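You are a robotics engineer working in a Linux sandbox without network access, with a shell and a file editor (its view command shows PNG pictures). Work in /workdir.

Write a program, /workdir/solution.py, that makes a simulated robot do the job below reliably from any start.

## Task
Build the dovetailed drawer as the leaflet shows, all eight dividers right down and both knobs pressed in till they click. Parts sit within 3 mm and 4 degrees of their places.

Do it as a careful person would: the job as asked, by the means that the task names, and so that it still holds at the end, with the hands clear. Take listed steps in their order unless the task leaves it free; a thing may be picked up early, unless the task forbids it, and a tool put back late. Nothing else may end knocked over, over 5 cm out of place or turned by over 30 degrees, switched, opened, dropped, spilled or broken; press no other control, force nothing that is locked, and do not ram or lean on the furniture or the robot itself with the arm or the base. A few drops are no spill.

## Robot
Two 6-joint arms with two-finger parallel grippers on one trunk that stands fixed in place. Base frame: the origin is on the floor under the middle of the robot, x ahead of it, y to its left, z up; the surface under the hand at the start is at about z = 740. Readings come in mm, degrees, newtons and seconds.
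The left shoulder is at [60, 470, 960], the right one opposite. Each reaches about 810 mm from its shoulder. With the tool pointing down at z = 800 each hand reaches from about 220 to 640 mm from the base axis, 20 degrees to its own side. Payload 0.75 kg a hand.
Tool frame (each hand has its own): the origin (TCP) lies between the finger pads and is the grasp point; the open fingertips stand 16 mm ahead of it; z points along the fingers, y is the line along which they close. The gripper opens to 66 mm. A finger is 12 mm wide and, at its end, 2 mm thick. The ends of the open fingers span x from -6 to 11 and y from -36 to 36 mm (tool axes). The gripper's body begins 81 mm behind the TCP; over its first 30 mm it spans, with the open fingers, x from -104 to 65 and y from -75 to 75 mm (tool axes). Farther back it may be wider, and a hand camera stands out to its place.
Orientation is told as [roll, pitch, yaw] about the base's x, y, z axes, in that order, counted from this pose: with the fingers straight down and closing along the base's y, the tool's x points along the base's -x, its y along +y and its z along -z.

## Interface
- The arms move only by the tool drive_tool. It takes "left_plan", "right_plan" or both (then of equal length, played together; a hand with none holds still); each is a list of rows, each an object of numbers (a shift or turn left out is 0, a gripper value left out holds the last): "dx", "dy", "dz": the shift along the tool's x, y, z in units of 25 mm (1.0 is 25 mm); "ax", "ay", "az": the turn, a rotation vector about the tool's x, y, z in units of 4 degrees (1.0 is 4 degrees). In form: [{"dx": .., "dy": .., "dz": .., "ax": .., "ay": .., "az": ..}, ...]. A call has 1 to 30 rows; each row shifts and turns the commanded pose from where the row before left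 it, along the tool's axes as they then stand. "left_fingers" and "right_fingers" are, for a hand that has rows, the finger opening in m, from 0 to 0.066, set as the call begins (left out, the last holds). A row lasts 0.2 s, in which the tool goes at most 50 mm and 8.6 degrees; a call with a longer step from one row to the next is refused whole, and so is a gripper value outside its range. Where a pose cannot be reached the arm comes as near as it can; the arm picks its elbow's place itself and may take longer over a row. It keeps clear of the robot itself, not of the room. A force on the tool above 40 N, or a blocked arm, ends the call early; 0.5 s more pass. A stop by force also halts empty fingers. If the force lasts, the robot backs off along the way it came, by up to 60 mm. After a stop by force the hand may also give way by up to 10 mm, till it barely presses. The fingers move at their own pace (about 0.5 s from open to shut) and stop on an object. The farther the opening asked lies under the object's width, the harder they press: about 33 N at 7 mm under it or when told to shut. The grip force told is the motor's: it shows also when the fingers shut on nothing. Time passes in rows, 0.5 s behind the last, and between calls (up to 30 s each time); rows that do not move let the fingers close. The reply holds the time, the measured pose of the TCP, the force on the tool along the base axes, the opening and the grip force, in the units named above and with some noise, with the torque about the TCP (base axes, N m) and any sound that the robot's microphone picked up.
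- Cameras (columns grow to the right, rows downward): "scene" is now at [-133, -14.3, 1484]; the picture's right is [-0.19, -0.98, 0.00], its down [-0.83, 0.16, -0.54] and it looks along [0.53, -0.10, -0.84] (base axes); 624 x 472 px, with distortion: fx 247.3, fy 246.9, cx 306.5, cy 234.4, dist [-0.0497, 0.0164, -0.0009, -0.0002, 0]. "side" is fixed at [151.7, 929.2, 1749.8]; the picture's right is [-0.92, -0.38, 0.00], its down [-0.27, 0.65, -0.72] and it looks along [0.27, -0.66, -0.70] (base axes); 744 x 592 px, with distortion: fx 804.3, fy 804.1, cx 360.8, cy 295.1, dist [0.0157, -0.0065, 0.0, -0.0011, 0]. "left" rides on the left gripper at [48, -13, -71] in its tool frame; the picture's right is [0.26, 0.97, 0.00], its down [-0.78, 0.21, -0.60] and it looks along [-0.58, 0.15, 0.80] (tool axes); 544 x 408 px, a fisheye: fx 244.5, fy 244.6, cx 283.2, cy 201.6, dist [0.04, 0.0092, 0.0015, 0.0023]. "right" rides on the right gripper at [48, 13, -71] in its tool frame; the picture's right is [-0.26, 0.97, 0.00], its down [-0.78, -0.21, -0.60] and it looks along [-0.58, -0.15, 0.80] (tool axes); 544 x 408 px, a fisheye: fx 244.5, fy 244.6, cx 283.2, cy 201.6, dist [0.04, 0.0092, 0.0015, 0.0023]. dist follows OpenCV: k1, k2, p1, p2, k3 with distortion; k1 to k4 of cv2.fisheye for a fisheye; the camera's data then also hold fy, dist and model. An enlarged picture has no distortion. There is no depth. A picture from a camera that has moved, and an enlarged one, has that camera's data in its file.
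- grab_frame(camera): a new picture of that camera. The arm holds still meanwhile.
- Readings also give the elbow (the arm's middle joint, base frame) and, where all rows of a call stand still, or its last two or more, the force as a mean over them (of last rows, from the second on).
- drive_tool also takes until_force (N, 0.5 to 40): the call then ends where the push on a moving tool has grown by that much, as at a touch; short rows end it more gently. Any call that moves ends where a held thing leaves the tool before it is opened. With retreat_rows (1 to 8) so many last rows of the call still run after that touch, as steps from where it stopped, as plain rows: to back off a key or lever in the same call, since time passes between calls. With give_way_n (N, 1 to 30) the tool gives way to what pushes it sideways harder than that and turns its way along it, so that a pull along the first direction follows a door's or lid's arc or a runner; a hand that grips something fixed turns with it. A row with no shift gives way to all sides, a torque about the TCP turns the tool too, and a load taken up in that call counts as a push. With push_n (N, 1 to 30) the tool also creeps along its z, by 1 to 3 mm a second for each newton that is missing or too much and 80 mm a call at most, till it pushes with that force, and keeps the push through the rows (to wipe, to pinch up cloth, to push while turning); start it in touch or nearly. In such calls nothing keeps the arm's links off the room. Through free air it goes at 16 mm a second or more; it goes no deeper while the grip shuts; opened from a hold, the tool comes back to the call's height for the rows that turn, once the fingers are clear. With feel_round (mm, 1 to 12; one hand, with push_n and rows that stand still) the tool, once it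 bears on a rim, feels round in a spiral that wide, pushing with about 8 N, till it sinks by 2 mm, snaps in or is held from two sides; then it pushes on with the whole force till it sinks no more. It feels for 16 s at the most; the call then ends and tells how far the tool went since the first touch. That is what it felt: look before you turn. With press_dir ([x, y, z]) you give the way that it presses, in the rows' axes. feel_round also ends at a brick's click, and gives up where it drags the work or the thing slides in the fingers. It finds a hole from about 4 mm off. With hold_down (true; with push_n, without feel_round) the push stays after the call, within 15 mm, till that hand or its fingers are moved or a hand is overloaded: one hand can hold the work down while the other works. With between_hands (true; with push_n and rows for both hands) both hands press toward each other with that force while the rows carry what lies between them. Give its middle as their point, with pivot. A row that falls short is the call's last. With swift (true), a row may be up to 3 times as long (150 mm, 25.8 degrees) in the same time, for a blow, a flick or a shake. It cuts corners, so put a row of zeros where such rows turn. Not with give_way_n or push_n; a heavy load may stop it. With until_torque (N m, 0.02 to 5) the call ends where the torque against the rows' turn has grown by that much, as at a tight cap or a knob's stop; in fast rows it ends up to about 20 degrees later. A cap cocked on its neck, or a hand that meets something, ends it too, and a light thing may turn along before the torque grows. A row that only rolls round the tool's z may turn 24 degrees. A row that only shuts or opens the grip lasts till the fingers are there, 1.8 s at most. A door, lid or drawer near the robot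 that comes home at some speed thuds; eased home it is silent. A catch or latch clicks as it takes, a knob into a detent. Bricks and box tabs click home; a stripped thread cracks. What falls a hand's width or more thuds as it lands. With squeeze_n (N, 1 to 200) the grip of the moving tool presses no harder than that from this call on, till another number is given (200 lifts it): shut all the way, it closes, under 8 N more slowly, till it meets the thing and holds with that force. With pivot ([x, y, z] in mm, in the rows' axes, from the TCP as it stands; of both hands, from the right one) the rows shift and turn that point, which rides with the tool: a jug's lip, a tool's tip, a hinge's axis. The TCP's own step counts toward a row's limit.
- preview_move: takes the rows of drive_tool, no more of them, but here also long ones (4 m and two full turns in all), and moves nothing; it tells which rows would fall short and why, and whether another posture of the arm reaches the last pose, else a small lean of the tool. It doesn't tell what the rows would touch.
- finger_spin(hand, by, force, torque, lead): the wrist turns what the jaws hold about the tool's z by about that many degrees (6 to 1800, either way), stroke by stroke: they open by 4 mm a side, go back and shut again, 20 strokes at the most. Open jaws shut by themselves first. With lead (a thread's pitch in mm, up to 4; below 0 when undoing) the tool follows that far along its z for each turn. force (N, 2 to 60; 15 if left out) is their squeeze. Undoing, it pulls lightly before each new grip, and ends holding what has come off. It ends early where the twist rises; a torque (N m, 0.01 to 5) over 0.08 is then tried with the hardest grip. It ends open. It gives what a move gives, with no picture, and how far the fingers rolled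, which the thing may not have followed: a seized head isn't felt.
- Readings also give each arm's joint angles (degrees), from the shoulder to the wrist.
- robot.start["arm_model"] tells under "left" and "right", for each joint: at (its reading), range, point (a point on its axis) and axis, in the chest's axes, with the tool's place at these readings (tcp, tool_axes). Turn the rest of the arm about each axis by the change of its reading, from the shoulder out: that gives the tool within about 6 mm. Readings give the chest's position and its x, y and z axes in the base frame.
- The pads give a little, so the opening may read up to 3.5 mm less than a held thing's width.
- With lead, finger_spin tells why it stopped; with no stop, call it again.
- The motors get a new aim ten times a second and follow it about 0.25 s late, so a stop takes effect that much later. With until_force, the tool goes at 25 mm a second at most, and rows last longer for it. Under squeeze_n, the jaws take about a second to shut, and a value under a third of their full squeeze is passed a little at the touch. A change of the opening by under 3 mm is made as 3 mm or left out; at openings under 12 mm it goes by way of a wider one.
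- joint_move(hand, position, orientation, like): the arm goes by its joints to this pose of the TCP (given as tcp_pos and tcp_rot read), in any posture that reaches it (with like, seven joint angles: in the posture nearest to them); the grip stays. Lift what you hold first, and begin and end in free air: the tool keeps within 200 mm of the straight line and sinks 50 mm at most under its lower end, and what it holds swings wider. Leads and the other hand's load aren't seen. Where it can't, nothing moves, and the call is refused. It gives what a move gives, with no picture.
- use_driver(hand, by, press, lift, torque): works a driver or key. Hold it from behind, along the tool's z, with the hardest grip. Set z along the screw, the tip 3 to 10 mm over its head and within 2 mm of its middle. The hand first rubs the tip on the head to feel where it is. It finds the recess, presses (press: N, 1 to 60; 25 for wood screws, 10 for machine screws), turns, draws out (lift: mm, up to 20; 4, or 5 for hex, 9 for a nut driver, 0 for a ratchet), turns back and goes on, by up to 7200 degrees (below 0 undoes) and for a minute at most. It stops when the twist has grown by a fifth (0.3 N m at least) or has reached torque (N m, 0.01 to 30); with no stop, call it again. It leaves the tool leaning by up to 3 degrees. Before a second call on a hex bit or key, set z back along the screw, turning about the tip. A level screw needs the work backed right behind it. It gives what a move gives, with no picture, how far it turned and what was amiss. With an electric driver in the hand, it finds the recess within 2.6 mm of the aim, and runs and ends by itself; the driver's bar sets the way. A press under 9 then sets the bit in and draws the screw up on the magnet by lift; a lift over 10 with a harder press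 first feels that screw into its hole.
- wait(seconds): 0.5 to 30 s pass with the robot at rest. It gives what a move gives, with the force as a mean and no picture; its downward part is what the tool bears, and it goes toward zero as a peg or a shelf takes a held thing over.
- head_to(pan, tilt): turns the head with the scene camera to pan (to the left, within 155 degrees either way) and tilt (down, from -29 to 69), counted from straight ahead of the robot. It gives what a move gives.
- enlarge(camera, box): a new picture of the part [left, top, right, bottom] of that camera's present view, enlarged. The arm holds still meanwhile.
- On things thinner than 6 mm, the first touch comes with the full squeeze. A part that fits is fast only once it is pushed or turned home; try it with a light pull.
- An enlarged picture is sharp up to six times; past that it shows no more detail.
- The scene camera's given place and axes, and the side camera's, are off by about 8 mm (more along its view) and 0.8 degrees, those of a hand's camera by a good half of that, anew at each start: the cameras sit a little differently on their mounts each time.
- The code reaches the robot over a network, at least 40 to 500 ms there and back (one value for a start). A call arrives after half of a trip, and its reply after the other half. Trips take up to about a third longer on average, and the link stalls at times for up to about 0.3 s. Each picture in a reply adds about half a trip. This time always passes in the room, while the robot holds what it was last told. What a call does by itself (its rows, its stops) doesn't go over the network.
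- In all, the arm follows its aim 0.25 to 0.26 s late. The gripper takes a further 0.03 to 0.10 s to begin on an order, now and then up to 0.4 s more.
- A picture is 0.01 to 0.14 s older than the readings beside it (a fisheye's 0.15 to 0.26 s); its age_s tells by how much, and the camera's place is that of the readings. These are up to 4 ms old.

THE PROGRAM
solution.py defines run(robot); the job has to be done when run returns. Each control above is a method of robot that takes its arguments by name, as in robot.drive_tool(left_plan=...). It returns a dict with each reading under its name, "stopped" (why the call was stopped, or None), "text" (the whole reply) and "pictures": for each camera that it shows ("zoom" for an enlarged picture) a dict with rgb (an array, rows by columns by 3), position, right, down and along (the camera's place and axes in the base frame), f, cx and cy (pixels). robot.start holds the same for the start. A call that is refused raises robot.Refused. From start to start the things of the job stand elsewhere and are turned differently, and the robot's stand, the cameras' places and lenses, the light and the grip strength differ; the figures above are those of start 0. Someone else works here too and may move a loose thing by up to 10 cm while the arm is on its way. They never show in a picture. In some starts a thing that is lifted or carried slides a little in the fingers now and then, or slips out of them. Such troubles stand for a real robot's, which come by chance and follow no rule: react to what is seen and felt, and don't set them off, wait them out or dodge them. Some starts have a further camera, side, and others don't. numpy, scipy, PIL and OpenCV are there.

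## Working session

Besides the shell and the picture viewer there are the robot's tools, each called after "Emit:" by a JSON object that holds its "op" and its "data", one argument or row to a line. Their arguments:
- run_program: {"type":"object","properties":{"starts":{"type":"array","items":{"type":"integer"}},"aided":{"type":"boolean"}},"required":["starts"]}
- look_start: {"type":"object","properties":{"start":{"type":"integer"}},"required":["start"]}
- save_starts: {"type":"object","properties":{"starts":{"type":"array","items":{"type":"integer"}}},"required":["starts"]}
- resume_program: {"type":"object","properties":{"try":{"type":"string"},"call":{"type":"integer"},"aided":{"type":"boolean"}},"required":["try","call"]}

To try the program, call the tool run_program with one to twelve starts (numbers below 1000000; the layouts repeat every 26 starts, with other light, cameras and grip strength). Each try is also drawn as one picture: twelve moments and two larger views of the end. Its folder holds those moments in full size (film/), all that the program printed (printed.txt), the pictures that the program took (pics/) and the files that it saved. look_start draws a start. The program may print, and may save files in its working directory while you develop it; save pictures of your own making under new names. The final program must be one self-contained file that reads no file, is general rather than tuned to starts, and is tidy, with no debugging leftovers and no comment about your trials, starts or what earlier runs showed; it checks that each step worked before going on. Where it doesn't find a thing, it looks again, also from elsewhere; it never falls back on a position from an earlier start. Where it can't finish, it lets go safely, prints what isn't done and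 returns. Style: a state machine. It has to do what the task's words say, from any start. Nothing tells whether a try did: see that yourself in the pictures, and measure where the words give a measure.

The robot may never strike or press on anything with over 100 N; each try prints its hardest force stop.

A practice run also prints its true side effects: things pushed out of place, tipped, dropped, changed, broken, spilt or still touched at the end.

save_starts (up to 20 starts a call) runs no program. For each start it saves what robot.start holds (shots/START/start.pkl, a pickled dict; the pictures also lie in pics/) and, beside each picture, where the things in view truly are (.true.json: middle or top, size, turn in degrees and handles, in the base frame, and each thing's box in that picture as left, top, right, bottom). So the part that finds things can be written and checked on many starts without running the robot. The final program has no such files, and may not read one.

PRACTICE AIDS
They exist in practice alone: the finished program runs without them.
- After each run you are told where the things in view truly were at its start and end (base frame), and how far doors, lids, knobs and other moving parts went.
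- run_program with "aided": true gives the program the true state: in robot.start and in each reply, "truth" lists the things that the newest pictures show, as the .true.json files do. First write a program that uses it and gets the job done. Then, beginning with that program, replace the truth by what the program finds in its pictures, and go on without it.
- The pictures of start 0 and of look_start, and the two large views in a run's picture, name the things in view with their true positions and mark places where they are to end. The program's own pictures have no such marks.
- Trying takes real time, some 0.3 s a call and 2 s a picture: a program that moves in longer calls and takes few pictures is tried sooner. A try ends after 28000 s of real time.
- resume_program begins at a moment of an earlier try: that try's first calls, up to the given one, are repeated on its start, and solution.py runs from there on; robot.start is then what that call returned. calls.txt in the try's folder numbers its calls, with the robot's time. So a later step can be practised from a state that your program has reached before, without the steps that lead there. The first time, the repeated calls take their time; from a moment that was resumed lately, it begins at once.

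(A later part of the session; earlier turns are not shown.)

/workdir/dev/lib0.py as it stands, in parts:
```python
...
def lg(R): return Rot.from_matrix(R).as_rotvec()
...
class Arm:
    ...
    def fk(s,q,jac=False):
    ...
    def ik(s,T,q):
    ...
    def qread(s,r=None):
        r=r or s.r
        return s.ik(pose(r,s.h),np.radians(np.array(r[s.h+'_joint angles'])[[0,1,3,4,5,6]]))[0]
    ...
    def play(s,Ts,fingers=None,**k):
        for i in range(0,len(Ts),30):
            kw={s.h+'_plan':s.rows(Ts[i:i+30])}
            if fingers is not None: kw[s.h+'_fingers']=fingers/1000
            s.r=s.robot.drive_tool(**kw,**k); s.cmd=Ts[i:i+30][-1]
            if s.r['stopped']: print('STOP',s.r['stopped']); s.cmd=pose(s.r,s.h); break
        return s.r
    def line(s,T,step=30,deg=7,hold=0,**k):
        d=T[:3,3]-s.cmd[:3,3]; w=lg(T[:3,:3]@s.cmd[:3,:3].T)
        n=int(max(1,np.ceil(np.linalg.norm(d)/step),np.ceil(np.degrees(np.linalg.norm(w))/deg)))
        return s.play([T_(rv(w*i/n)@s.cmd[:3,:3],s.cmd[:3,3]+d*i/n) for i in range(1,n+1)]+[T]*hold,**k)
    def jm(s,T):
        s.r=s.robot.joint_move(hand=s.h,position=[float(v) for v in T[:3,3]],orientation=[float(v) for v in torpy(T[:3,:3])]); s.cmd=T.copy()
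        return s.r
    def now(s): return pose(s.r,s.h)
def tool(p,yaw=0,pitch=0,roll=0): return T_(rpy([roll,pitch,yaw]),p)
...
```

View /workdir/pics/m.png

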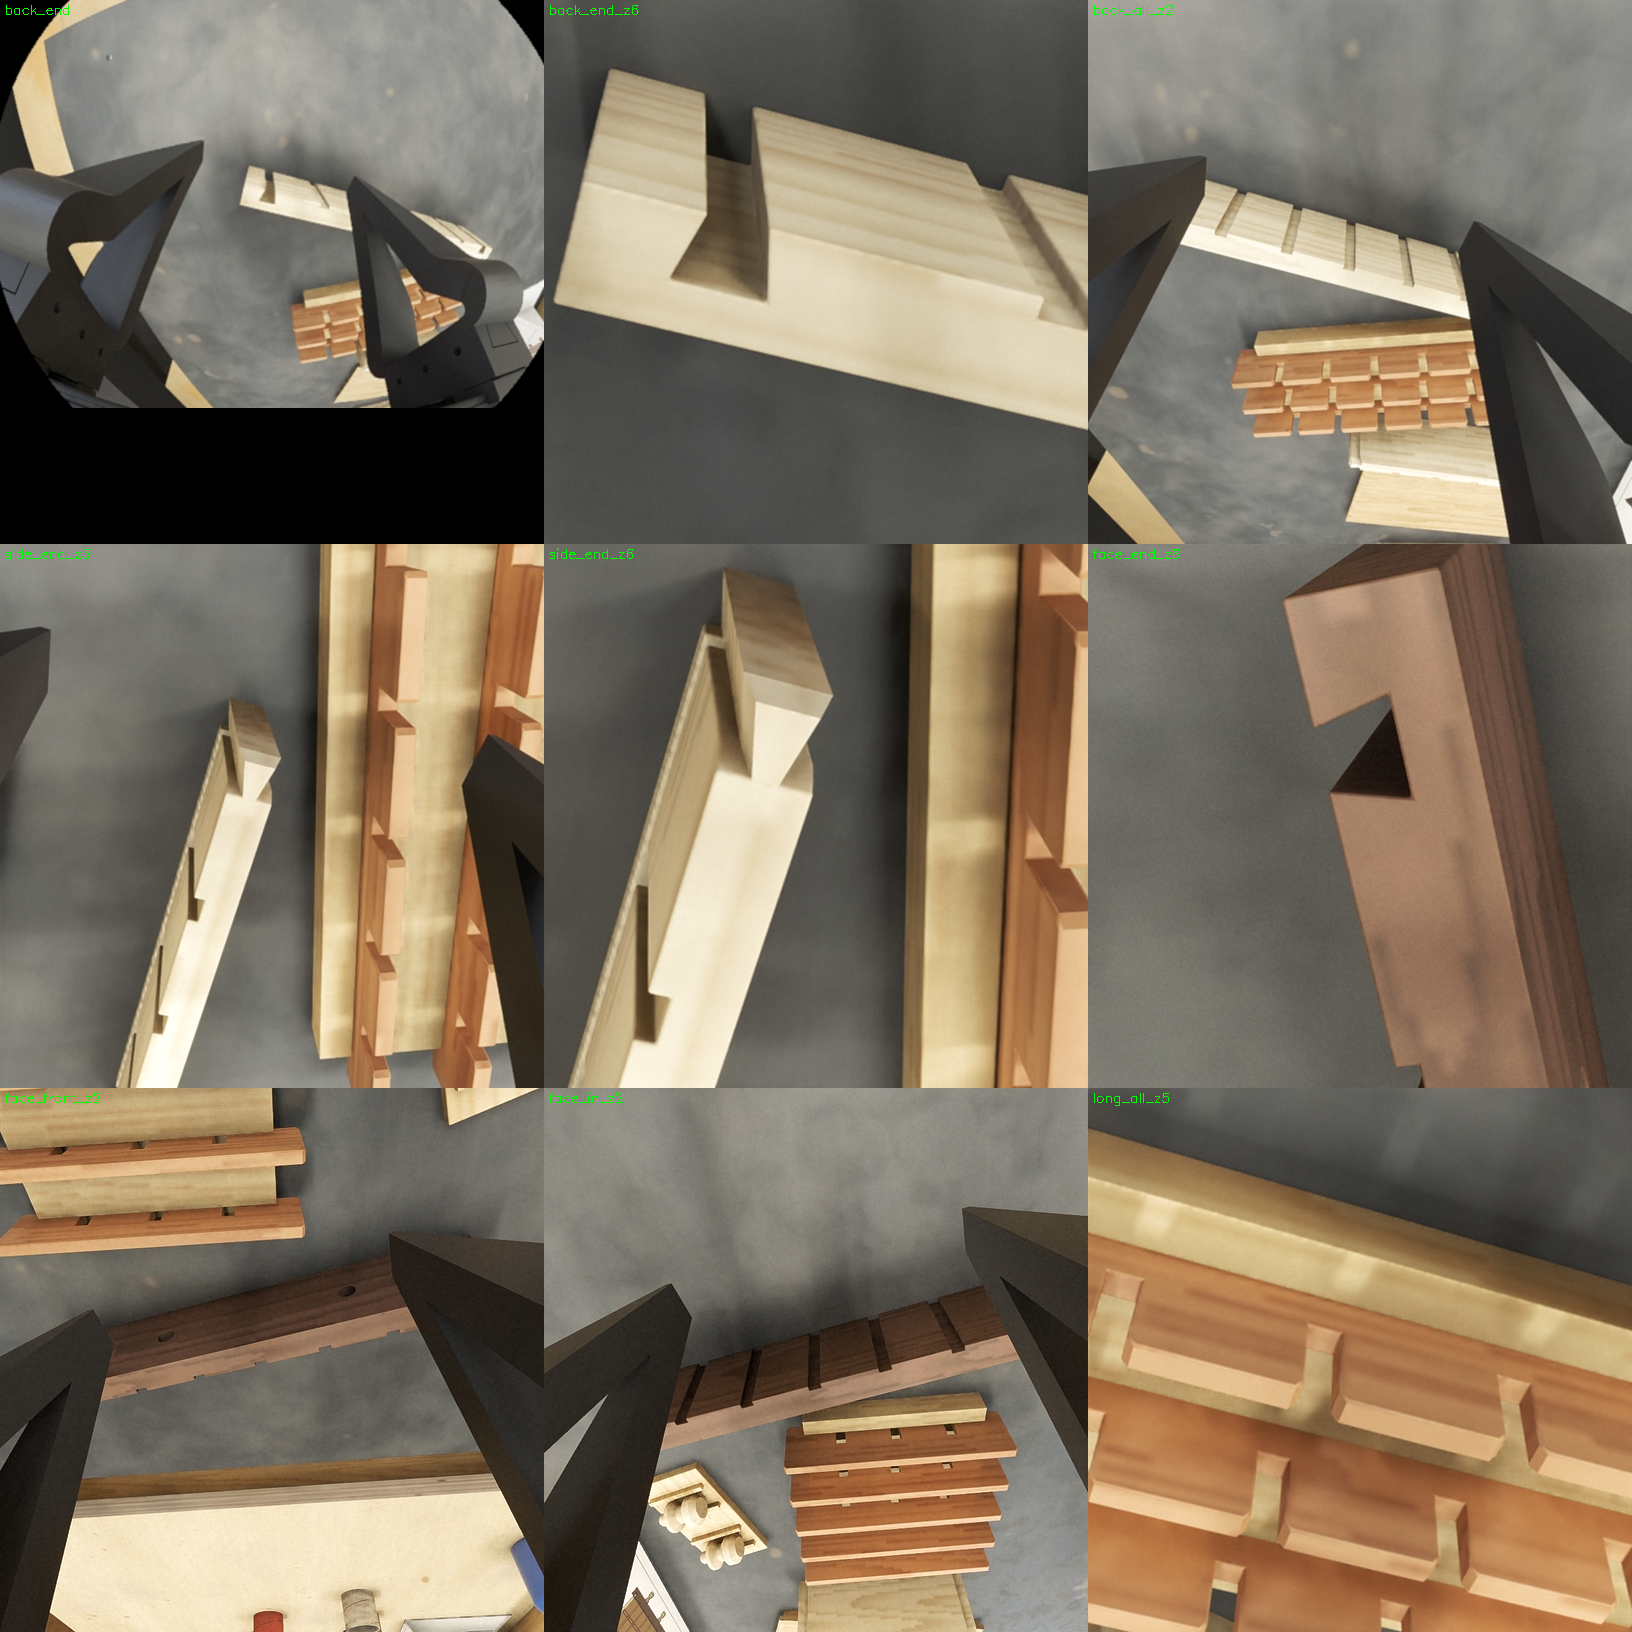

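```bash
cd /workdir && cat > dev/e3.py <<'EOF'
def run(robot):
    L,R=Arm(robot,'left'),Arm(robot,'right')
    R.jm(tool([330,-450,1000],0))
    L.jm(tool([350,20,900],-90))
    q0,_=L.ik(L.cmd,L.qread())
    print(np.degrees(q0).round(2))
    log=[]
    def go(dqs,tag):
        r=L.play([L.fk(q0+np.radians(d)) for d in dqs])
        q=L.qread(); log.append((tag,r['t'],np.array(dqs),np.degrees(q-q0),r['left_contact_force'],r['left_ft_torque'],r['left_joint angles'],L.now()))
    amp=np.array([1,1,1,2,2,2.])
    for a in list(np.arange(0,1.01,0.1))+list(np.arange(0.9,-1.01,-0.1))+list(np.arange(-0.9,1.01,0.1)): go([amp*a],'ramp')
    for i in range(6): go([amp*1.0],'hold')
    for i in range(10): go([amp*0.0],'hold0')
    rng=np.random.default_rng(0)
    for per in (1,2):
      for A in (0.6,1.2):
        for k in range(6):
            go([amp*rng.choice([-1,1],6)*1.2]*2,'kick')
            n=12//per
            seq=[amp*A*(1-i/n)*(-1)**i for i in range(n) for _ in range(per)]+[amp*0]
            go(seq,f'dither{per}_{A}')
    pickle.dump((q0,log),open('log.pkl','wb'))
EOF
cat dev/lib0.py dev/e3.py > solution.py
```

```text
(no output)
```

Emit:
{"op": "run_program", "data": {
  "starts": [0],
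  "aided": true
}}

```text
start 0: the program crashed; ended at 101 s after 83 calls; force stops 0; side effects: none; picture: runs/007_start0/film.png
truly, at the start (base frame, mm): oak drawer bottom middle [594.0, -27.0, 745.0], turned -17.0 degrees; dovetailed side middle [572.0, 128.0, 768.0], turned -108.0 degrees; dovetailed side middle [576.0, -176.0, 768.0], turned 85.0 degrees; ash back board middle [518.0, 373.0, 768.0], turned -25.0 degrees; walnut face board middle [606.0, -478.0, 768.0], turned -169.0 degrees; long divider middle [526.0, 263.0, 767.0], turned 0.0 degrees; long divider middle [526.0, 228.0, 767.0], turned 0.0 degrees; long divider middle [525.0, 193.0, 767.0], turned 0.0 degrees; short divider middle [563.0, -266.0, 767.0], turned -2.0 degrees; short divider middle [562.0, -301.0, 767.0], turned -2.0 degrees; short divider middle [561.0, -336.0, 767.0], turned -2.0 degrees; short divider middle [560.0, -371.0, 767.0], turned -2.0 degrees; short divider middle [559.0, -406.0, 767.0], turned -2.0 degrees; turned knob middle [714.0, -283.0, 760.0], turned -72.0 degrees; turned knob middle [732.0, -340.0, 760.0], turned -72.0 degrees; wide grooved holder middle [561.0, -336.0, 749.0], turned -92.0 degrees
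truly, at the end (base frame, mm): oak drawer bottom middle [594.0, -27.0, 745.0], turned -17.0 degrees; dovetailed side middle [572.0, 128.0, 768.0], turned -108.0 degrees; dovetailed side middle [576.0, -176.0, 768.0], turned 85.0 degrees; ash back board middle [518.0, 373.0, 768.0], turned -25.0 degrees; walnut face board middle [606.0, -478.0, 768.0], turned -169.0 degrees; long divider middle [526.0, 263.0, 767.0], turned 0.0 degrees; long divider middle [526.0, 228.0, 767.0], turned 0.0 degrees; long divider middle [525.0, 193.0, 767.0], turned 0.0 degrees; short divider middle [563.0, -266.0, 767.0], turned -2.0 degrees; short divider middle [562.0, -301.0, 767.0], turned -2.0 degrees; short divider middle [561.0, -336.0, 767.0], turned -2.0 degrees; short divider middle [560.0, -371.0, 767.0], turned -2.0 degrees; short divider middle [559.0, -406.0, 767.0], turned -2.0 degrees; turned knob middle [714.0, -283.0, 760.0], turned -72.0 degrees; turned knob middle [732.0, -340.0, 760.0], turned -72.0 degrees; narrow grooved holder middle [526.0, 228.0, 749.0], turned -90.0 degrees
[ 5.721e+01  4.035e+01  5.929e+01 -2.000e-02  8.039e+01 -3.283e+01]
Traceback (most recent call last):
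  File "solution.py", line 108, in run
    go(seq,f'dither{per}_{A}')
    ~~^^^^^^^^^^^^^^^^^^^^^^^^
  File "solution.py", line 95, in go
    r=L.play([L.fk(q0+np.radians(d)) for d in dqs])
  File "solution.py", line 61, in play
    s.r=s.robot.drive_tool(**kw,**k); s.cmd=Ts[i:i+30][-1]
        ~~~~~~~~~~~~~~~~~~^^^^^^^^^^
Refused: row 1 steps farther than a row can; nothing moved
```

```bash
cd /workdir && sed -i 's/amp\*rng.choice(\[-1,1\],6)\*1.2\]\*2/amp*rng.choice([-1,1],6)*0.8]*2/; s/for A in (0.6,1.2)/for A in (0.5,0.8)/' dev/e3.py && python3 - <<'EOF'
s=open('/workdir/dev/e3.py').read()
s=s.replace("seq=[amp*A","seq=[amp*0]+[amp*A")
open('/workdir/dev/e3.py','w').write(s)
EOF
cat dev/lib0.py dev/e3.py > solution.py; python3 -c "import matplotlib; print(matplotlib.__version__)"
```

```text
Traceback (most recent call last):
  File "<string>", line 1, in <module>
    import matplotlib; print(matplotlib.__version__)
    ^^^^^^^^^^^^^^^^^
ModuleNotFoundError: No module named 'matplotlib'
```

Emit:
{"op": "run_program", "data": {
  "starts": [0],
  "aided": true
}}

```text
start 0: the program ran to its end; ended at 187 s after 117 calls; force stops 0; side effects: none; picture: runs/008_start0/film.png
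truly, at the start (base frame, mm): oak drawer bottom middle [594.0, -27.0, 745.0], turned -17.0 degrees; dovetailed side middle [572.0, 128.0, 768.0], turned -108.0 degrees; dovetailed side middle [576.0, -176.0, 768.0], turned 85.0 degrees; ash back board middle [518.0, 373.0, 768.0], turned -25.0 degrees; walnut face board middle [606.0, -478.0, 768.0], turned -169.0 degrees; long divider middle [526.0, 263.0, 767.0], turned 0.0 degrees; long divider middle [526.0, 228.0, 767.0], turned 0.0 degrees; long divider middle [525.0, 193.0, 767.0], turned 0.0 degrees; short divider middle [563.0, -266.0, 767.0], turned -2.0 degrees; short divider middle [562.0, -301.0, 767.0], turned -2.0 degrees; short divider middle [561.0, -336.0, 767.0], turned -2.0 degrees; short divider middle [560.0, -371.0, 767.0], turned -2.0 degrees; short divider middle [559.0, -406.0, 767.0], turned -2.0 degrees; turned knob middle [714.0, -283.0, 760.0], turned -72.0 degrees; turned knob middle [732.0, -340.0, 760.0], turned -72.0 degrees; wide grooved holder middle [561.0, -336.0, 749.0], turned -92.0 degrees
truly, at the end (base frame, mm): oak drawer bottom middle [594.0, -27.0, 745.0], turned -17.0 degrees; dovetailed side middle [572.0, 128.0, 768.0], turned -108.0 degrees; dovetailed side middle [576.0, -176.0, 768.0], turned 85.0 degrees; ash back board middle [518.0, 373.0, 768.0], turned -25.0 degrees; walnut face board middle [606.0, -478.0, 768.0], turned -169.0 degrees; long divider middle [526.0, 263.0, 767.0], turned 0.0 degrees; long divider middle [526.0, 228.0, 767.0], turned 0.0 degrees; long divider middle [525.0, 193.0, 767.0], turned 0.0 degrees; short divider middle [563.0, -266.0, 767.0], turned -2.0 degrees; short divider middle [562.0, -301.0, 767.0], turned -2.0 degrees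; short divider middle [561.0, -336.0, 767.0], turned -2.0 degrees; short divider middle [560.0, -371.0, 767.0], turned -2.0 degrees; short divider middle [559.0, -406.0, 767.0], turned -2.0 degrees; turned knob middle [714.0, -283.0, 760.0], turned -72.0 degrees; turned knob middle [732.0, -340.0, 760.0], turned -72.0 degrees; narrow grooved holder middle [526.0, 228.0, 749.0], turned -90.0 degrees
[ 5.721e+01  4.035e+01  5.929e+01 -2.000e-02  8.039e+01 -3.283e+01]
```

```bash
cd /workdir && python3 - <<'EOF'
import pickle,numpy as np
np.set_printoptions(precision=2,suppress=True,linewidth=200,floatmode='fixed',sign=' ')
q0,log=pickle.load(open('runs/008_start0/log.pkl','rb'))
for i,(tag,t,d,q,F,M,ja,T) in enumerate(log):
    if tag=='kick': continue
    if tag=='ramp' and i%2 and i>12: continue
    print(tag[:11].ljust(11),'%.1f'%d[-1][0],'q',q,'err',q-d[-1], T[:3,3] if tag[0]=='d' else '')
EOF
```

```text
ramp        0.0 q [ 0.10  0.43  0.54 -0.05  0.43  0.42] err [ 0.10  0.43  0.54 -0.05  0.43  0.42] 
ramp        0.1 q [ 0.09  0.51  0.44  0.11  0.19  0.47] err [-0.01  0.41  0.34 -0.09 -0.01  0.27] 
ramp        0.2 q [ 0.09  0.53  0.48  0.39  0.06  0.42] err [-0.11  0.33  0.28 -0.01 -0.34  0.02] 
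ramp        0.3 q [ 0.20  0.61  0.40  0.37  0.29  0.54] err [-0.10  0.31  0.10 -0.23 -0.31 -0.06] 
ramp        0.4 q [ 0.26  0.71  0.55  0.59  0.65  0.58] err [-0.14  0.31  0.15 -0.21 -0.15 -0.22] 
ramp        0.5 q [ 0.41  0.89  0.71  0.89  1.18  0.99] err [-0.09  0.39  0.21 -0.11  0.18 -0.01] 
ramp        0.6 q [ 0.43  0.93  0.80  1.12  1.07  1.07] err [-0.17  0.33  0.20 -0.08 -0.13 -0.13] 
ramp        0.7 q [ 0.67  0.91  0.90  1.16  1.12  1.21] err [-0.03  0.21  0.20 -0.24 -0.28 -0.19] 
ramp        0.8 q [ 0.71  1.19  0.80  1.33  1.62  1.24] err [-0.09  0.39 -0.00 -0.27  0.02 -0.36] 
ramp        0.9 q [ 0.82  1.28  1.13  1.60  1.57  1.71] err [-0.08  0.38  0.23 -0.20 -0.23 -0.09] 
ramp        1.0 q [ 0.90  1.29  1.14  1.73  1.74  1.79] err [-0.10  0.29  0.14 -0.27 -0.26 -0.21] 
ramp        0.9 q [ 0.95  1.38  1.14  1.72  1.87  1.84] err [ 0.05  0.48  0.24 -0.08  0.07  0.04] 
ramp        0.8 q [ 0.89  1.32  1.27  1.71  1.80  1.79] err [ 0.09  0.52  0.47  0.11  0.20  0.19] 
ramp        0.6 q [ 0.73  1.35  1.20  1.32  1.07  1.15] err [ 0.13  0.75  0.60  0.12 -0.13 -0.05] 
ramp        0.4 q [ 0.54  1.37  0.91  1.03  1.05  1.11] err [ 0.14  0.97  0.51  0.23  0.25  0.31] 
ramp        0.2 q [ 0.36  1.42  0.61  0.50  0.76  0.61] err [ 0.16  1.22  0.41  0.10  0.36  0.21] 
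ramp        0.0 q [ 0.08  1.36  0.70  0.20  0.21 -0.13] err [ 0.08  1.36  0.70  0.20  0.21 -0.13] 
ramp        -0.2 q [ 0.03  1.34  0.30 -0.43  0.11 -0.08] err [ 0.23  1.54  0.50 -0.03  0.51  0.32] 
ramp        -0.4 q [-0.32  1.38 -0.21 -0.62 -0.25 -0.71] err [ 0.08  1.78  0.19  0.18  0.55  0.09] 
ramp        -0.6 q [-0.65  1.39 -0.38 -0.91 -0.78 -1.39] err [-0.05  1.99  0.22  0.29  0.42 -0.19] 
ramp        -0.8 q [-0.66  1.33 -0.46 -1.41 -1.32 -1.40] err [ 0.14  2.13  0.34  0.19  0.28  0.20] 
ramp        -1.0 q [-0.87  1.20 -0.34 -1.78 -2.21 -1.92] err [ 0.13  2.20  0.66  0.22 -0.21  0.08] 
ramp        -0.8 q [-0.82  1.25 -0.63 -1.82 -1.72 -1.48] err [-0.02  2.05  0.17 -0.22 -0.12  0.12] 
ramp        -0.6 q [-0.74  1.20 -0.56 -1.40 -1.46 -1.58] err [-0.14  1.80  0.04 -0.20 -0.26 -0.38] 
ramp        -0.4 q [-0.53  1.11 -0.21 -1.02 -0.85 -0.95] err [-0.13  1.51  0.19 -0.22 -0.05 -0.15] 
ramp        -0.2 q [-0.29  1.13  0.06 -0.82 -0.52 -0.75] err [-0.09  1.33  0.26 -0.42 -0.12 -0.35] 
ramp        -0.0 q [-0.15  1.14  0.05 -0.16 -0.22 -0.12] err [-0.15  1.14  0.05 -0.16 -0.22 -0.12] 
ramp        0.2 q [ 0.10  1.22  0.39  0.18  0.17  0.38] err [-0.10  1.02  0.19 -0.22 -0.23 -0.02] 
ramp        0.4 q [ 0.28  1.15  0.60  0.52  0.81  0.52] err [-0.12  0.75  0.20 -0.28  0.01 -0.28] 
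ramp        0.6 q [ 0.37  1.14  0.81  1.25  0.82  0.88] err [-0.23  0.54  0.21  0.05 -0.38 -0.32] 
ramp        0.8 q [ 0.68  1.35  0.89  1.43  1.43  1.49] err [-0.12  0.55  0.09 -0.17 -0.17 -0.11] 
ramp        1.0 q [ 0.88  1.26  1.55  1.81  1.62  1.85] err [-0.12  0.26  0.55 -0.19 -0.38 -0.15] 
hold        1.0 q [ 0.89  1.34  1.47  1.84  1.98  2.08] err [-0.11  0.34  0.47 -0.16 -0.02  0.08] 
hold        1.0 q [ 0.90  1.36  1.43  1.84  2.00  2.08] err [-0.10  0.36  0.43 -0.16 -0.00  0.08] 
hold        1.0 q [ 0.91  1.37  1.41  1.84  2.00  2.10] err [-0.09  0.37  0.41 -0.16  0.00  0.10] 
hold        1.0 q [ 0.92  1.39  1.38  1.84  2.02  2.11] err [-0.08  0.39  0.38 -0.16  0.02  0.11] 
hold        1.0 q [ 0.92  1.42  1.35  1.85  2.02  2.11] err [-0.08  0.42  0.35 -0.15  0.02  0.11] 
hold        1.0 q [ 0.92  1.42  1.35  1.85  2.02  2.11] err [-0.08  0.42  0.35 -0.15  0.02  0.11] 
hold0       0.0 q [ 0.23  1.38  0.48 -0.09  0.69  0.27] err [ 0.23  1.38  0.48 -0.09  0.69  0.27] 
hold0       0.0 q [ 0.16  1.35  0.34 -0.15  0.59  0.21] err [ 0.16  1.35  0.34 -0.15  0.59  0.21] 
hold0       0.0 q [ 0.15  1.41  0.16 -0.15  0.71  0.19] err [ 0.15  1.41  0.16 -0.15  0.71  0.19] 
hold0       0.0 q [ 0.14  1.44  0.09 -0.15  0.75  0.19] err [ 0.14  1.44  0.09 -0.15  0.75  0.19] 
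hold0       0.0 q [ 0.17  1.39  0.17 -0.16  0.36  0.21] err [ 0.17  1.39  0.17 -0.16  0.36  0.21] 
hold0       0.0 q [ 0.15  1.39  0.19 -0.16  0.33  0.19] err [ 0.15  1.39  0.19 -0.16  0.33  0.19] 
hold0       0.0 q [ 0.15  1.39  0.19 -0.16  0.33  0.19] err [ 0.15  1.39  0.19 -0.16  0.33  0.19] 
hold0       0.0 q [ 0.14  1.40  0.17 -0.16  0.35  0.19] err [ 0.14  1.40  0.17 -0.16  0.35  0.19] 
hold0       0.0 q [ 0.14  1.40  0.17 -0.16  0.35  0.19] err [ 0.14  1.40  0.17 -0.16  0.35  0.19] 
hold0       0.0 q [ 0.14  1.40  0.17 -0.16  0.35  0.19] err [ 0.14  1.40  0.17 -0.16  0.35  0.19] 
dither1_0.5 0.0 q [ 0.04  1.39  0.41  0.08 -0.08 -0.06] err [ 0.04  1.39  0.41  0.08 -0.08 -0.06] [ 347.70   22.30  885.00]
dither1_0.5 0.0 q [-0.04  1.33  0.61 -0.01 -0.28 -0.12] err [-0.04  1.33  0.61 -0.01 -0.28 -0.12] [ 348.50   23.00  884.50]
dither1_0.5 0.0 q [-0.04  1.38  0.29  0.05 -0.10 -0.04] err [-0.04  1.38  0.29  0.05 -0.10 -0.04] [ 348.80   22.30  885.60]
dither1_0.5 0.0 q [-0.02  1.34  0.17 -0.11  0.32 -0.08] err [-0.02  1.34  0.17 -0.11  0.32 -0.08] [ 348.60   23.20  886.70]
dither1_0.5 0.0 q [ 0.10  1.39  0.24  0.01  0.39  0.11] err [ 0.10  1.39  0.24  0.01  0.39  0.11] [ 347.00   22.90  885.80]
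dither1_0.5 0.0 q [ 0.11  1.37  0.35  0.03  0.09  0.11] err [ 0.11  1.37  0.35  0.03  0.09  0.11] [ 347.20   22.30  885.50]
dither1_0.8 0.0 q [ 0.04  1.34  0.39  0.08 -0.02 -0.06] err [ 0.04  1.34  0.39  0.08 -0.02 -0.06] [ 347.70   22.40  885.50]
dither1_0.8 0.0 q [ 0.02  1.31  0.12  0.06  0.51  0.12] err [ 0.02  1.31  0.12  0.06  0.51  0.12] [ 347.60   23.00  887.20]
dither1_0.8 0.0 q [ 0.03  1.30  0.33  0.22  0.06  0.00] err [ 0.03  1.30  0.33  0.22  0.06  0.00] [ 347.40   22.10  886.20]
dither1_0.8 0.0 q [-0.00  1.34  0.50  0.17 -0.06 -0.02] err [-0.00  1.34  0.50  0.17 -0.06 -0.02] [ 347.60   22.70  885.00]
dither1_0.8 0.0 q [ 0.01  1.35  0.57 -0.00 -0.26  0.02] err [ 0.01  1.35  0.57 -0.00 -0.26  0.02] [ 348.20   22.70  884.50]
dither1_0.8 0.0 q [-0.03  1.43  0.30  0.26  0.09  0.04] err [-0.03  1.43  0.30  0.26  0.09  0.04] [ 347.70   22.50  885.10]
dither2_0.5 0.0 q [ 0.04  1.27  0.58  0.20 -0.30  0.21] err [ 0.04  1.27  0.58  0.20 -0.30  0.21] [ 347.50   22.00  885.20]
dither2_0.5 0.0 q [ 0.03  1.27  0.20  0.22 -0.15 -0.10] err [ 0.03  1.27  0.20  0.22 -0.15 -0.10] [ 348.10   21.00  887.10]
dither2_0.5 0.0 q [ 0.09  1.35  0.13  0.22 -0.16  0.15] err [ 0.09  1.35  0.13  0.22 -0.16  0.15] [ 347.80   20.50  886.70]
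dither2_0.5 0.0 q [ 0.08  1.34  0.16  0.23  0.19  0.25] err [ 0.08  1.34  0.16  0.23  0.19  0.25] [ 347.10   21.60  886.70]
dither2_0.5 0.0 q [ 0.11  1.26  0.18  0.33 -0.28  0.25] err [ 0.11  1.26  0.18  0.33 -0.28  0.25] [ 347.50   19.90  887.30]
dither2_0.5 0.0 q [ 0.11  1.19  0.26  0.14 -0.17  0.19] err [ 0.11  1.19  0.26  0.14 -0.17  0.19] [ 347.70   20.80  887.60]
dither2_0.8 0.0 q [ 0.08  1.30  0.31  0.22 -0.28  0.15] err [ 0.08  1.30  0.31  0.22 -0.28  0.15] [ 347.70   20.80  886.30]
dither2_0.8 0.0 q [-0.02  1.28  0.20  0.31  0.27 -0.16] err [-0.02  1.28  0.20  0.31  0.27 -0.16] [ 347.50   22.30  887.10]
dither2_0.8 0.0 q [ 0.05  1.36 -0.03  0.33  0.19 -0.10] err [ 0.05  1.36 -0.03  0.33  0.19 -0.10] [ 347.50   20.90  887.50]
dither2_0.8 0.0 q [ 0.14  1.25 -0.03  0.03  0.22  0.24] err [ 0.14  1.25 -0.03  0.03  0.22  0.24] [ 347.70   21.00  888.50]
dither2_0.8 0.0 q [ 0.15  1.20  0.21  0.06  0.18  0.25] err [ 0.15  1.20  0.21  0.06  0.18  0.25] [ 347.10   21.60  887.80]
dither2_0.8 0.0 q [ 0.03  1.35 -0.16  0.23  0.50  0.10] err [ 0.03  1.35 -0.16  0.23  0.50  0.10] [ 347.70   21.60  888.30]
```

```bash
cd /workdir && cat > dev/off0.py <<'EOF'
exec(open('/workdir/dev/lib0.py').read())
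class Fake:
    def __init__(s,n): s.start=pickle.load(open(f'/workdir/shots/{n}/start.pkl','rb'))
np.set_printoptions(precision=2,suppress=True,linewidth=200,floatmode='fixed',sign=' ')
EOF
python3 - <<'EOF'
exec(open('/workdir/dev/off0.py').read())
L=Arm(Fake(0),'left')
q0,log=pickle.load(open('runs/008_start0/log.pkl','rb'))
E=[];TA=[]
for i,(tag,t,d,q,F,M,ja,T) in enumerate(log):
    _,J=L.fk(q0+np.radians(q),True)
    tau=J[:3].T@np.array(F)/1000+J[3:].T@np.array(M)
    E.append(q-d[-1]);TA.append(tau)
    if 12<i<34 or 50<i<68: print(tag[:6].ljust(6),'%.1f'%d[-1][0],'err',q-d[-1],'tau',tau)
E=np.array(E);TA=np.array(TA)
for j in range(6):
    c=np.polyfit(E[:,j],TA[:,j],1); r=TA[:,j]-np.polyval(c,E[:,j]); print(j,c,r.std(),TA[:,j].std(), 'deg',r.std()/c[0])
EOF
```

```text
ramp   0.7 err [ 0.13  0.65  0.49  0.24  0.17  0.32] tau [ 0.16  1.11  3.54  0.07  2.63  0.03]
ramp   0.6 err [ 0.13  0.75  0.60  0.12 -0.13 -0.05] tau [ 0.36 -0.49 -0.10  0.26  0.33  0.04]
ramp   0.5 err [ 0.15  0.87  0.69  0.01 -0.01  0.13] tau [-0.04 -0.18  0.53  0.09  0.73  0.05]
ramp   0.4 err [ 0.14  0.97  0.51  0.23  0.25  0.31] tau [-0.01  2.45  4.70  0.09  2.89  0.05]
ramp   0.3 err [ 0.10  1.10  0.38  0.16  0.27  0.10] tau [ 0.15 -0.08  0.04  0.10  0.22  0.02]
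ramp   0.2 err [ 0.16  1.22  0.41  0.10  0.36  0.21] tau [ 1.11  0.85  2.08  0.47  1.56  0.04]
ramp   0.1 err [ 0.01  1.32  0.50  0.29  0.35 -0.25] tau [-0.10  1.21  1.71  0.03  1.10  0.03]
ramp   0.0 err [ 0.08  1.36  0.70  0.20  0.21 -0.13] tau [ 0.36  1.74  2.79  0.21  1.80  0.03]
ramp   -0.1 err [ 0.18  1.50  0.54  0.09  0.56  0.11] tau [ 0.17  2.56  4.09  0.16  2.54  0.02]
ramp   -0.2 err [ 0.23  1.54  0.50 -0.03  0.51  0.32] tau [-0.31  2.42  3.78 -0.01  2.31  0.03]
ramp   -0.3 err [ 0.07  1.70  0.45  0.22  0.36  0.25] tau [ 0.44  1.98  2.32  0.22  1.25 -0.00]
ramp   -0.4 err [ 0.08  1.78  0.19  0.18  0.55  0.09] tau [ 0.08  1.06  1.08  0.11  0.56  0.06]
ramp   -0.5 err [ 0.10  1.87  0.19  0.10  0.55  0.26] tau [ 0.33  2.68  3.77  0.21  2.08  0.00]
ramp   -0.6 err [-0.05  1.99  0.22  0.29  0.42 -0.19] tau [ 0.16  0.96  0.39  0.11 -0.03  0.01]
ramp   -0.7 err [ 0.07  2.01  0.29  0.24  0.58 -0.02] tau [-0.21  2.54  3.40 -0.05  1.86  0.03]
ramp   -0.8 err [ 0.14  2.13  0.34  0.19  0.28  0.20] tau [ 0.43  1.27  0.57  0.25 -0.03  0.02]
ramp   -0.9 err [ 0.11  2.21  0.39  0.23  0.06  0.31] tau [ 0.15 -0.07 -2.45  0.18 -2.08  0.07]
ramp   -1.0 err [ 0.13  2.20  0.66  0.22 -0.21  0.08] tau [ 0.39  0.74 -1.53  0.23 -1.63  0.03]
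ramp   -0.9 err [ 0.05  2.14  0.29 -0.13  0.22 -0.09] tau [-0.22  3.52  3.97 -0.01  1.75  0.03]
ramp   -0.8 err [-0.02  2.05  0.17 -0.22 -0.12  0.12] tau [ 0.30 -1.71 -4.80 -0.07 -3.43 -0.06]
ramp   -0.7 err [-0.12  1.99  0.02 -0.23 -0.06 -0.12] tau [-0.34 -1.67 -4.00 -0.28 -2.81 -0.03]
hold   1.0 err [-0.11  0.34  0.47 -0.16 -0.02  0.08] tau [ 0.44  1.24  3.60  0.14  2.47 -0.01]
hold   1.0 err [-0.10  0.36  0.43 -0.16 -0.00  0.08] tau [-0.34  1.06  3.30 -0.16  2.29  0.02]
hold   1.0 err [-0.09  0.37  0.41 -0.16  0.00  0.10] tau [ 0.25  0.43  2.94  0.07  2.32  0.00]
hold   1.0 err [-0.08  0.39  0.38 -0.16  0.02  0.11] tau [-0.28  0.79  2.83 -0.15  2.04 -0.02]
hold   1.0 err [-0.08  0.42  0.35 -0.15  0.02  0.11] tau [ 0.15  0.93  2.64 -0.01  1.78 -0.03]
hold   1.0 err [-0.08  0.42  0.35 -0.15  0.02  0.11] tau [-0.37  0.38  2.36 -0.12  1.85  0.03]
hold0  0.0 err [ 0.23  1.38  0.48 -0.09  0.69  0.27] tau [ 0.42  2.79  4.29  0.30  2.61  0.02]
hold0  0.0 err [ 0.16  1.35  0.34 -0.15  0.59  0.21] tau [-0.15  2.80  4.34  0.09  2.62  0.05]
hold0  0.0 err [ 0.15  1.41  0.16 -0.15  0.71  0.19] tau [ 0.30  1.36  2.33  0.23  1.61  0.06]
hold0  0.0 err [ 0.14  1.44  0.09 -0.15  0.75  0.19] tau [ 0.01  0.86  1.82  0.09  1.40  0.03]
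hold0  0.0 err [ 0.17  1.39  0.17 -0.16  0.36  0.21] tau [-0.43 -0.58 -1.01 -0.07 -0.47  0.03]
hold0  0.0 err [ 0.15  1.39  0.19 -0.16  0.33  0.19] tau [-0.30 -0.89 -1.30 -0.05 -0.58  0.02]
hold0  0.0 err [ 0.15  1.39  0.19 -0.16  0.33  0.19] tau [ 0.01 -0.49 -0.94  0.02 -0.47  0.03]
hold0  0.0 err [ 0.14  1.40  0.17 -0.16  0.35  0.19] tau [ 0.03 -0.53 -1.02  0.07 -0.53  0.02]
hold0  0.0 err [ 0.14  1.40  0.17 -0.16  0.35  0.19] tau [-0.28 -0.48 -0.80 -0.04 -0.37  0.02]
hold0  0.0 err [ 0.14  1.40  0.17 -0.16  0.35  0.19] tau [ 0.20 -0.06 -0.73  0.16 -0.52  0.03]
kick   0.8 err [ 0.02  0.61 -0.08 -0.08  0.28  0.13] tau [-0.23 -1.83 -2.03 -0.06 -0.80  0.03]
0 [ 0.91 -0.03] 0.2958911634094976 0.31407898581477534 deg 0.3255321911040236
1 [ 0.84 -0.92] 1.4744238983690545 1.5590341578411608 deg 1.7472386406557319
2 [ 4.91 -0.94] 2.2013295702065707 2.589088081420871 deg 0.44828684392159696
3 [ 0.19 -0.01] 0.1426753778793654 0.14919901510307754 deg 0.7318640746837455
4 [ 2.19  0.01] 1.5276490495665096 1.6547301363818658 deg 0.6963831152386049
5 [ 0.07 -0.00] 0.02586187951955807 0.02913815063834719 deg 0.3954350931531768
```

```bash
cd /workdir && cat > dev/e4.py <<'EOF'
def run(robot):
    np.set_printoptions(precision=2,suppress=True,linewidth=200,floatmode='fixed',sign=' ')
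    L,R=Arm(robot,'left'),Arm(robot,'right')
    R.jm(tool([330,-450,1000],0))
    T0=tool([350,20,900],-90)
    L.jm(T0)
    def rep(tag):
        q=L.qread(); qc,_=L.ik(L.cmd,q); N=L.now()
        print(tag.ljust(8),'%6.1f'%L.r['t'],'dq',np.degrees(q-qc),'dp',N[:3,3]-L.cmd[:3,3],'dr',np.degrees(lg(N[:3,:3]@L.cmd[:3,:3].T)),'F',np.array(L.r['left_contact_force']))
    def up(z): return tool([350,20,900+z],-90)
    rep('jm')
    for i in range(5): L.r=robot.wait(seconds=0.5); rep('wait')
    for i in range(6): L.play([T0]); rep('still')
    for i in range(6): L.play([up(0.01*(i%2))]); rep('tiny')
    for i in range(6):
        L.line(up(30)); L.line(T0,step=10); rep('fast'); L.r=robot.wait(seconds=2); rep(' +w2')
    for i in range(5):
        L.line(up(30)); L.line(T0,step=1.5); rep('slow')
    for i in range(5):
        L.line(up(30)); L.line(T0,step=5,hold=12); rep('hold12')
    L.line(up(30))
    for i in range(15): L.line(up(30-2*(i+1))); rep('step2')
    L.line(up(-10)); 
    for i in range(20): L.line(up(-10+3*(i+1))); rep('up3')
EOF
cat dev/lib0.py dev/e4.py > solution.py
```

```text
(no output)
```

Emit:
{"op": "run_program", "data": {
  "starts": [0],
  "aided": true
}}

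```text
start 0: the program ran to its end; ended at 146 s after 94 calls; force stops 0; side effects: none; picture: runs/009_start0/film.png
truly, at the start (base frame, mm): oak drawer bottom middle [594.0, -27.0, 745.0], turned -17.0 degrees; dovetailed side middle [572.0, 128.0, 768.0], turned -108.0 degrees; dovetailed side middle [576.0, -176.0, 768.0], turned 85.0 degrees; ash back board middle [518.0, 373.0, 768.0], turned -25.0 degrees; walnut face board middle [606.0, -478.0, 768.0], turned -169.0 degrees; long divider middle [526.0, 263.0, 767.0], turned 0.0 degrees; long divider middle [526.0, 228.0, 767.0], turned 0.0 degrees; long divider middle [525.0, 193.0, 767.0], turned 0.0 degrees; short divider middle [563.0, -266.0, 767.0], turned -2.0 degrees; short divider middle [562.0, -301.0, 767.0], turned -2.0 degrees; short divider middle [561.0, -336.0, 767.0], turned -2.0 degrees; short divider middle [560.0, -371.0, 767.0], turned -2.0 degrees; short divider middle [559.0, -406.0, 767.0], turned -2.0 degrees; turned knob middle [714.0, -283.0, 760.0], turned -72.0 degrees; turned knob middle [732.0, -340.0, 760.0], turned -72.0 degrees; wide grooved holder middle [561.0, -336.0, 749.0], turned -92.0 degrees
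truly, at the end (base frame, mm): oak drawer bottom middle [594.0, -27.0, 745.0], turned -17.0 degrees; dovetailed side middle [572.0, 128.0, 768.0], turned -108.0 degrees; dovetailed side middle [576.0, -176.0, 768.0], turned 85.0 degrees; ash back board middle [518.0, 373.0, 768.0], turned -25.0 degrees; walnut face board middle [606.0, -478.0, 768.0], turned -169.0 degrees; long divider middle [526.0, 263.0, 767.0], turned 0.0 degrees; long divider middle [526.0, 228.0, 767.0], turned 0.0 degrees; long divider middle [525.0, 193.0, 767.0], turned 0.0 degrees; short divider middle [563.0, -266.0, 767.0], turned -2.0 degrees; short divider middle [562.0, -301.0, 767.0], turned -2.0 degrees; short divider middle [561.0, -336.0, 767.0], turned -2.0 degrees; short divider middle [560.0, -371.0, 767.0], turned -2.0 degrees; short divider middle [559.0, -406.0, 767.0], turned -2.0 degrees; turned knob middle [714.0, -283.0, 760.0], turned -72.0 degrees; turned knob middle [732.0, -340.0, 760.0], turned -72.0 degrees; narrow grooved holder middle [526.0, 228.0, 749.0], turned -90.0 degrees
4] dp [-0.60  1.00 -6.40] dr [ 0.60  0.30  0.20] F [-3.50  4.80  0.30]
up3       128.2 dq [ 0.02  0.79  0.38 -0.09  0.08  0.24] dp [-1.50  2.50 -9.30] dr [ 1.10  0.60  0.21] F [-7.50 11.60 -1.50]
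up3       129.2 dq [ 0.03  0.91  0.64 -0.11 -0.09  0.26] dp [ -1.90   3.10 -11.80] dr [ 1.30  0.70  0.21] F [-9.10 13.40 -2.60]
up3       130.3 dq [ 0.03  1.05  0.65 -0.13 -0.01  0.26] dp [ -2.00   3.50 -13.10] dr [ 1.50  0.80  0.21] F [-7.90 13.00 -2.60]
up3       131.2 dq [ 0.04  1.18  0.89 -0.16 -0.15  0.28] dp [ -2.40   4.00 -15.50] dr [ 1.70  0.90  0.21] F [-7.40 11.80 -3.70]
up3       132.2 dq [ 0.02  1.28  0.87 -0.07 -0.18  0.25] dp [ -2.40   3.80 -16.40] dr [ 1.70  1.00  0.21] F [-8.00 11.90 -3.50]
up3       133.2 dq [ 0.02  1.38  0.69 -0.07 -0.10  0.25] dp [ -2.10   3.40 -16.40] dr [ 1.70  1.00  0.21] F [-7.40 12.00 -3.90]
up3       134.2 dq [ 0.04  1.48  0.58 -0.13  0.00  0.27] dp [ -2.00   3.30 -16.70] dr [ 1.80  1.00  0.22] F [-7.10 11.00 -3.80]
up3       135.2 dq [ 0.06  1.56  0.85 -0.15 -0.14  0.30] dp [ -2.50   3.80 -18.90] dr [ 2.00  1.10  0.22] F [-6.50  9.80 -4.50]
up3       136.2 dq [ 0.07  1.64  0.86 -0.15 -0.22  0.31] dp [ -2.40   3.50 -19.70] dr [ 2.00  1.10  0.22] F [-6.40  9.80 -4.70]
up3       137.3 dq [ 0.04  1.74  0.87 -0.12 -0.20  0.27] dp [ -2.30   3.70 -20.70] dr [ 2.10  1.20  0.22] F [-6.40  8.80 -5.20]
up3       138.3 dq [ 0.04  1.86  0.64 -0.12 -0.09  0.27] dp [ -2.00   3.20 -20.60] dr [ 2.10  1.20  0.22] F [-5.80  9.20 -4.10]
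up3       139.3 dq [ 0.02  1.83  0.43 -0.07  0.06  0.24] dp [ -1.70   2.80 -19.30] dr [ 2.00  1.20  0.22] F [-6.70 10.10 -4.00]
up3       140.2 dq [ 0.01  1.87  0.65 -0.12 -0.11  0.24] dp [ -1.60   3.10 -20.80] dr [ 2.10  1.20  0.22] F [-5.50  9.20 -5.30]
up3       141.2 dq [ 0.01  1.98  0.62 -0.09 -0.04  0.24] dp [ -1.70   3.10 -21.60] dr [ 2.20  1.30  0.22] F [-5.70  8.70 -5.10]
up3       142.3 dq [ 0.03  1.97  0.80 -0.14 -0.14  0.27] dp [ -1.90   3.30 -22.50] dr [ 2.30  1.30  0.23] F [-4.30  7.90 -5.40]
up3       143.3 dq [ 0.03  2.02  0.79 -0.14 -0.17  0.26] dp [ -1.70   3.10 -22.90] dr [ 2.30  1.30  0.23] F [-4.90  8.20 -6.00]
up3       144.3 dq [ 0.02  1.97  0.97 -0.14 -0.29  0.26] dp [ -1.70   3.20 -23.30] dr [ 2.30  1.30  0.23] F [-5.30  8.20 -5.80]
up3       145.3 dq [-0.00  1.98  0.79 -0.14 -0.13  0.23] dp [ -1.40   3.10 -22.50] dr [ 2.30  1.30  0.23] F [-5.00  6.80 -5.10]
up3       146.3 dq [ 0.03  2.05  0.67 -0.14 -0.09  0.26] dp [ -1.40   2.60 -22.60] dr [ 2.30  1.30  0.23] F [-5.30  8.60 -5.00]
```

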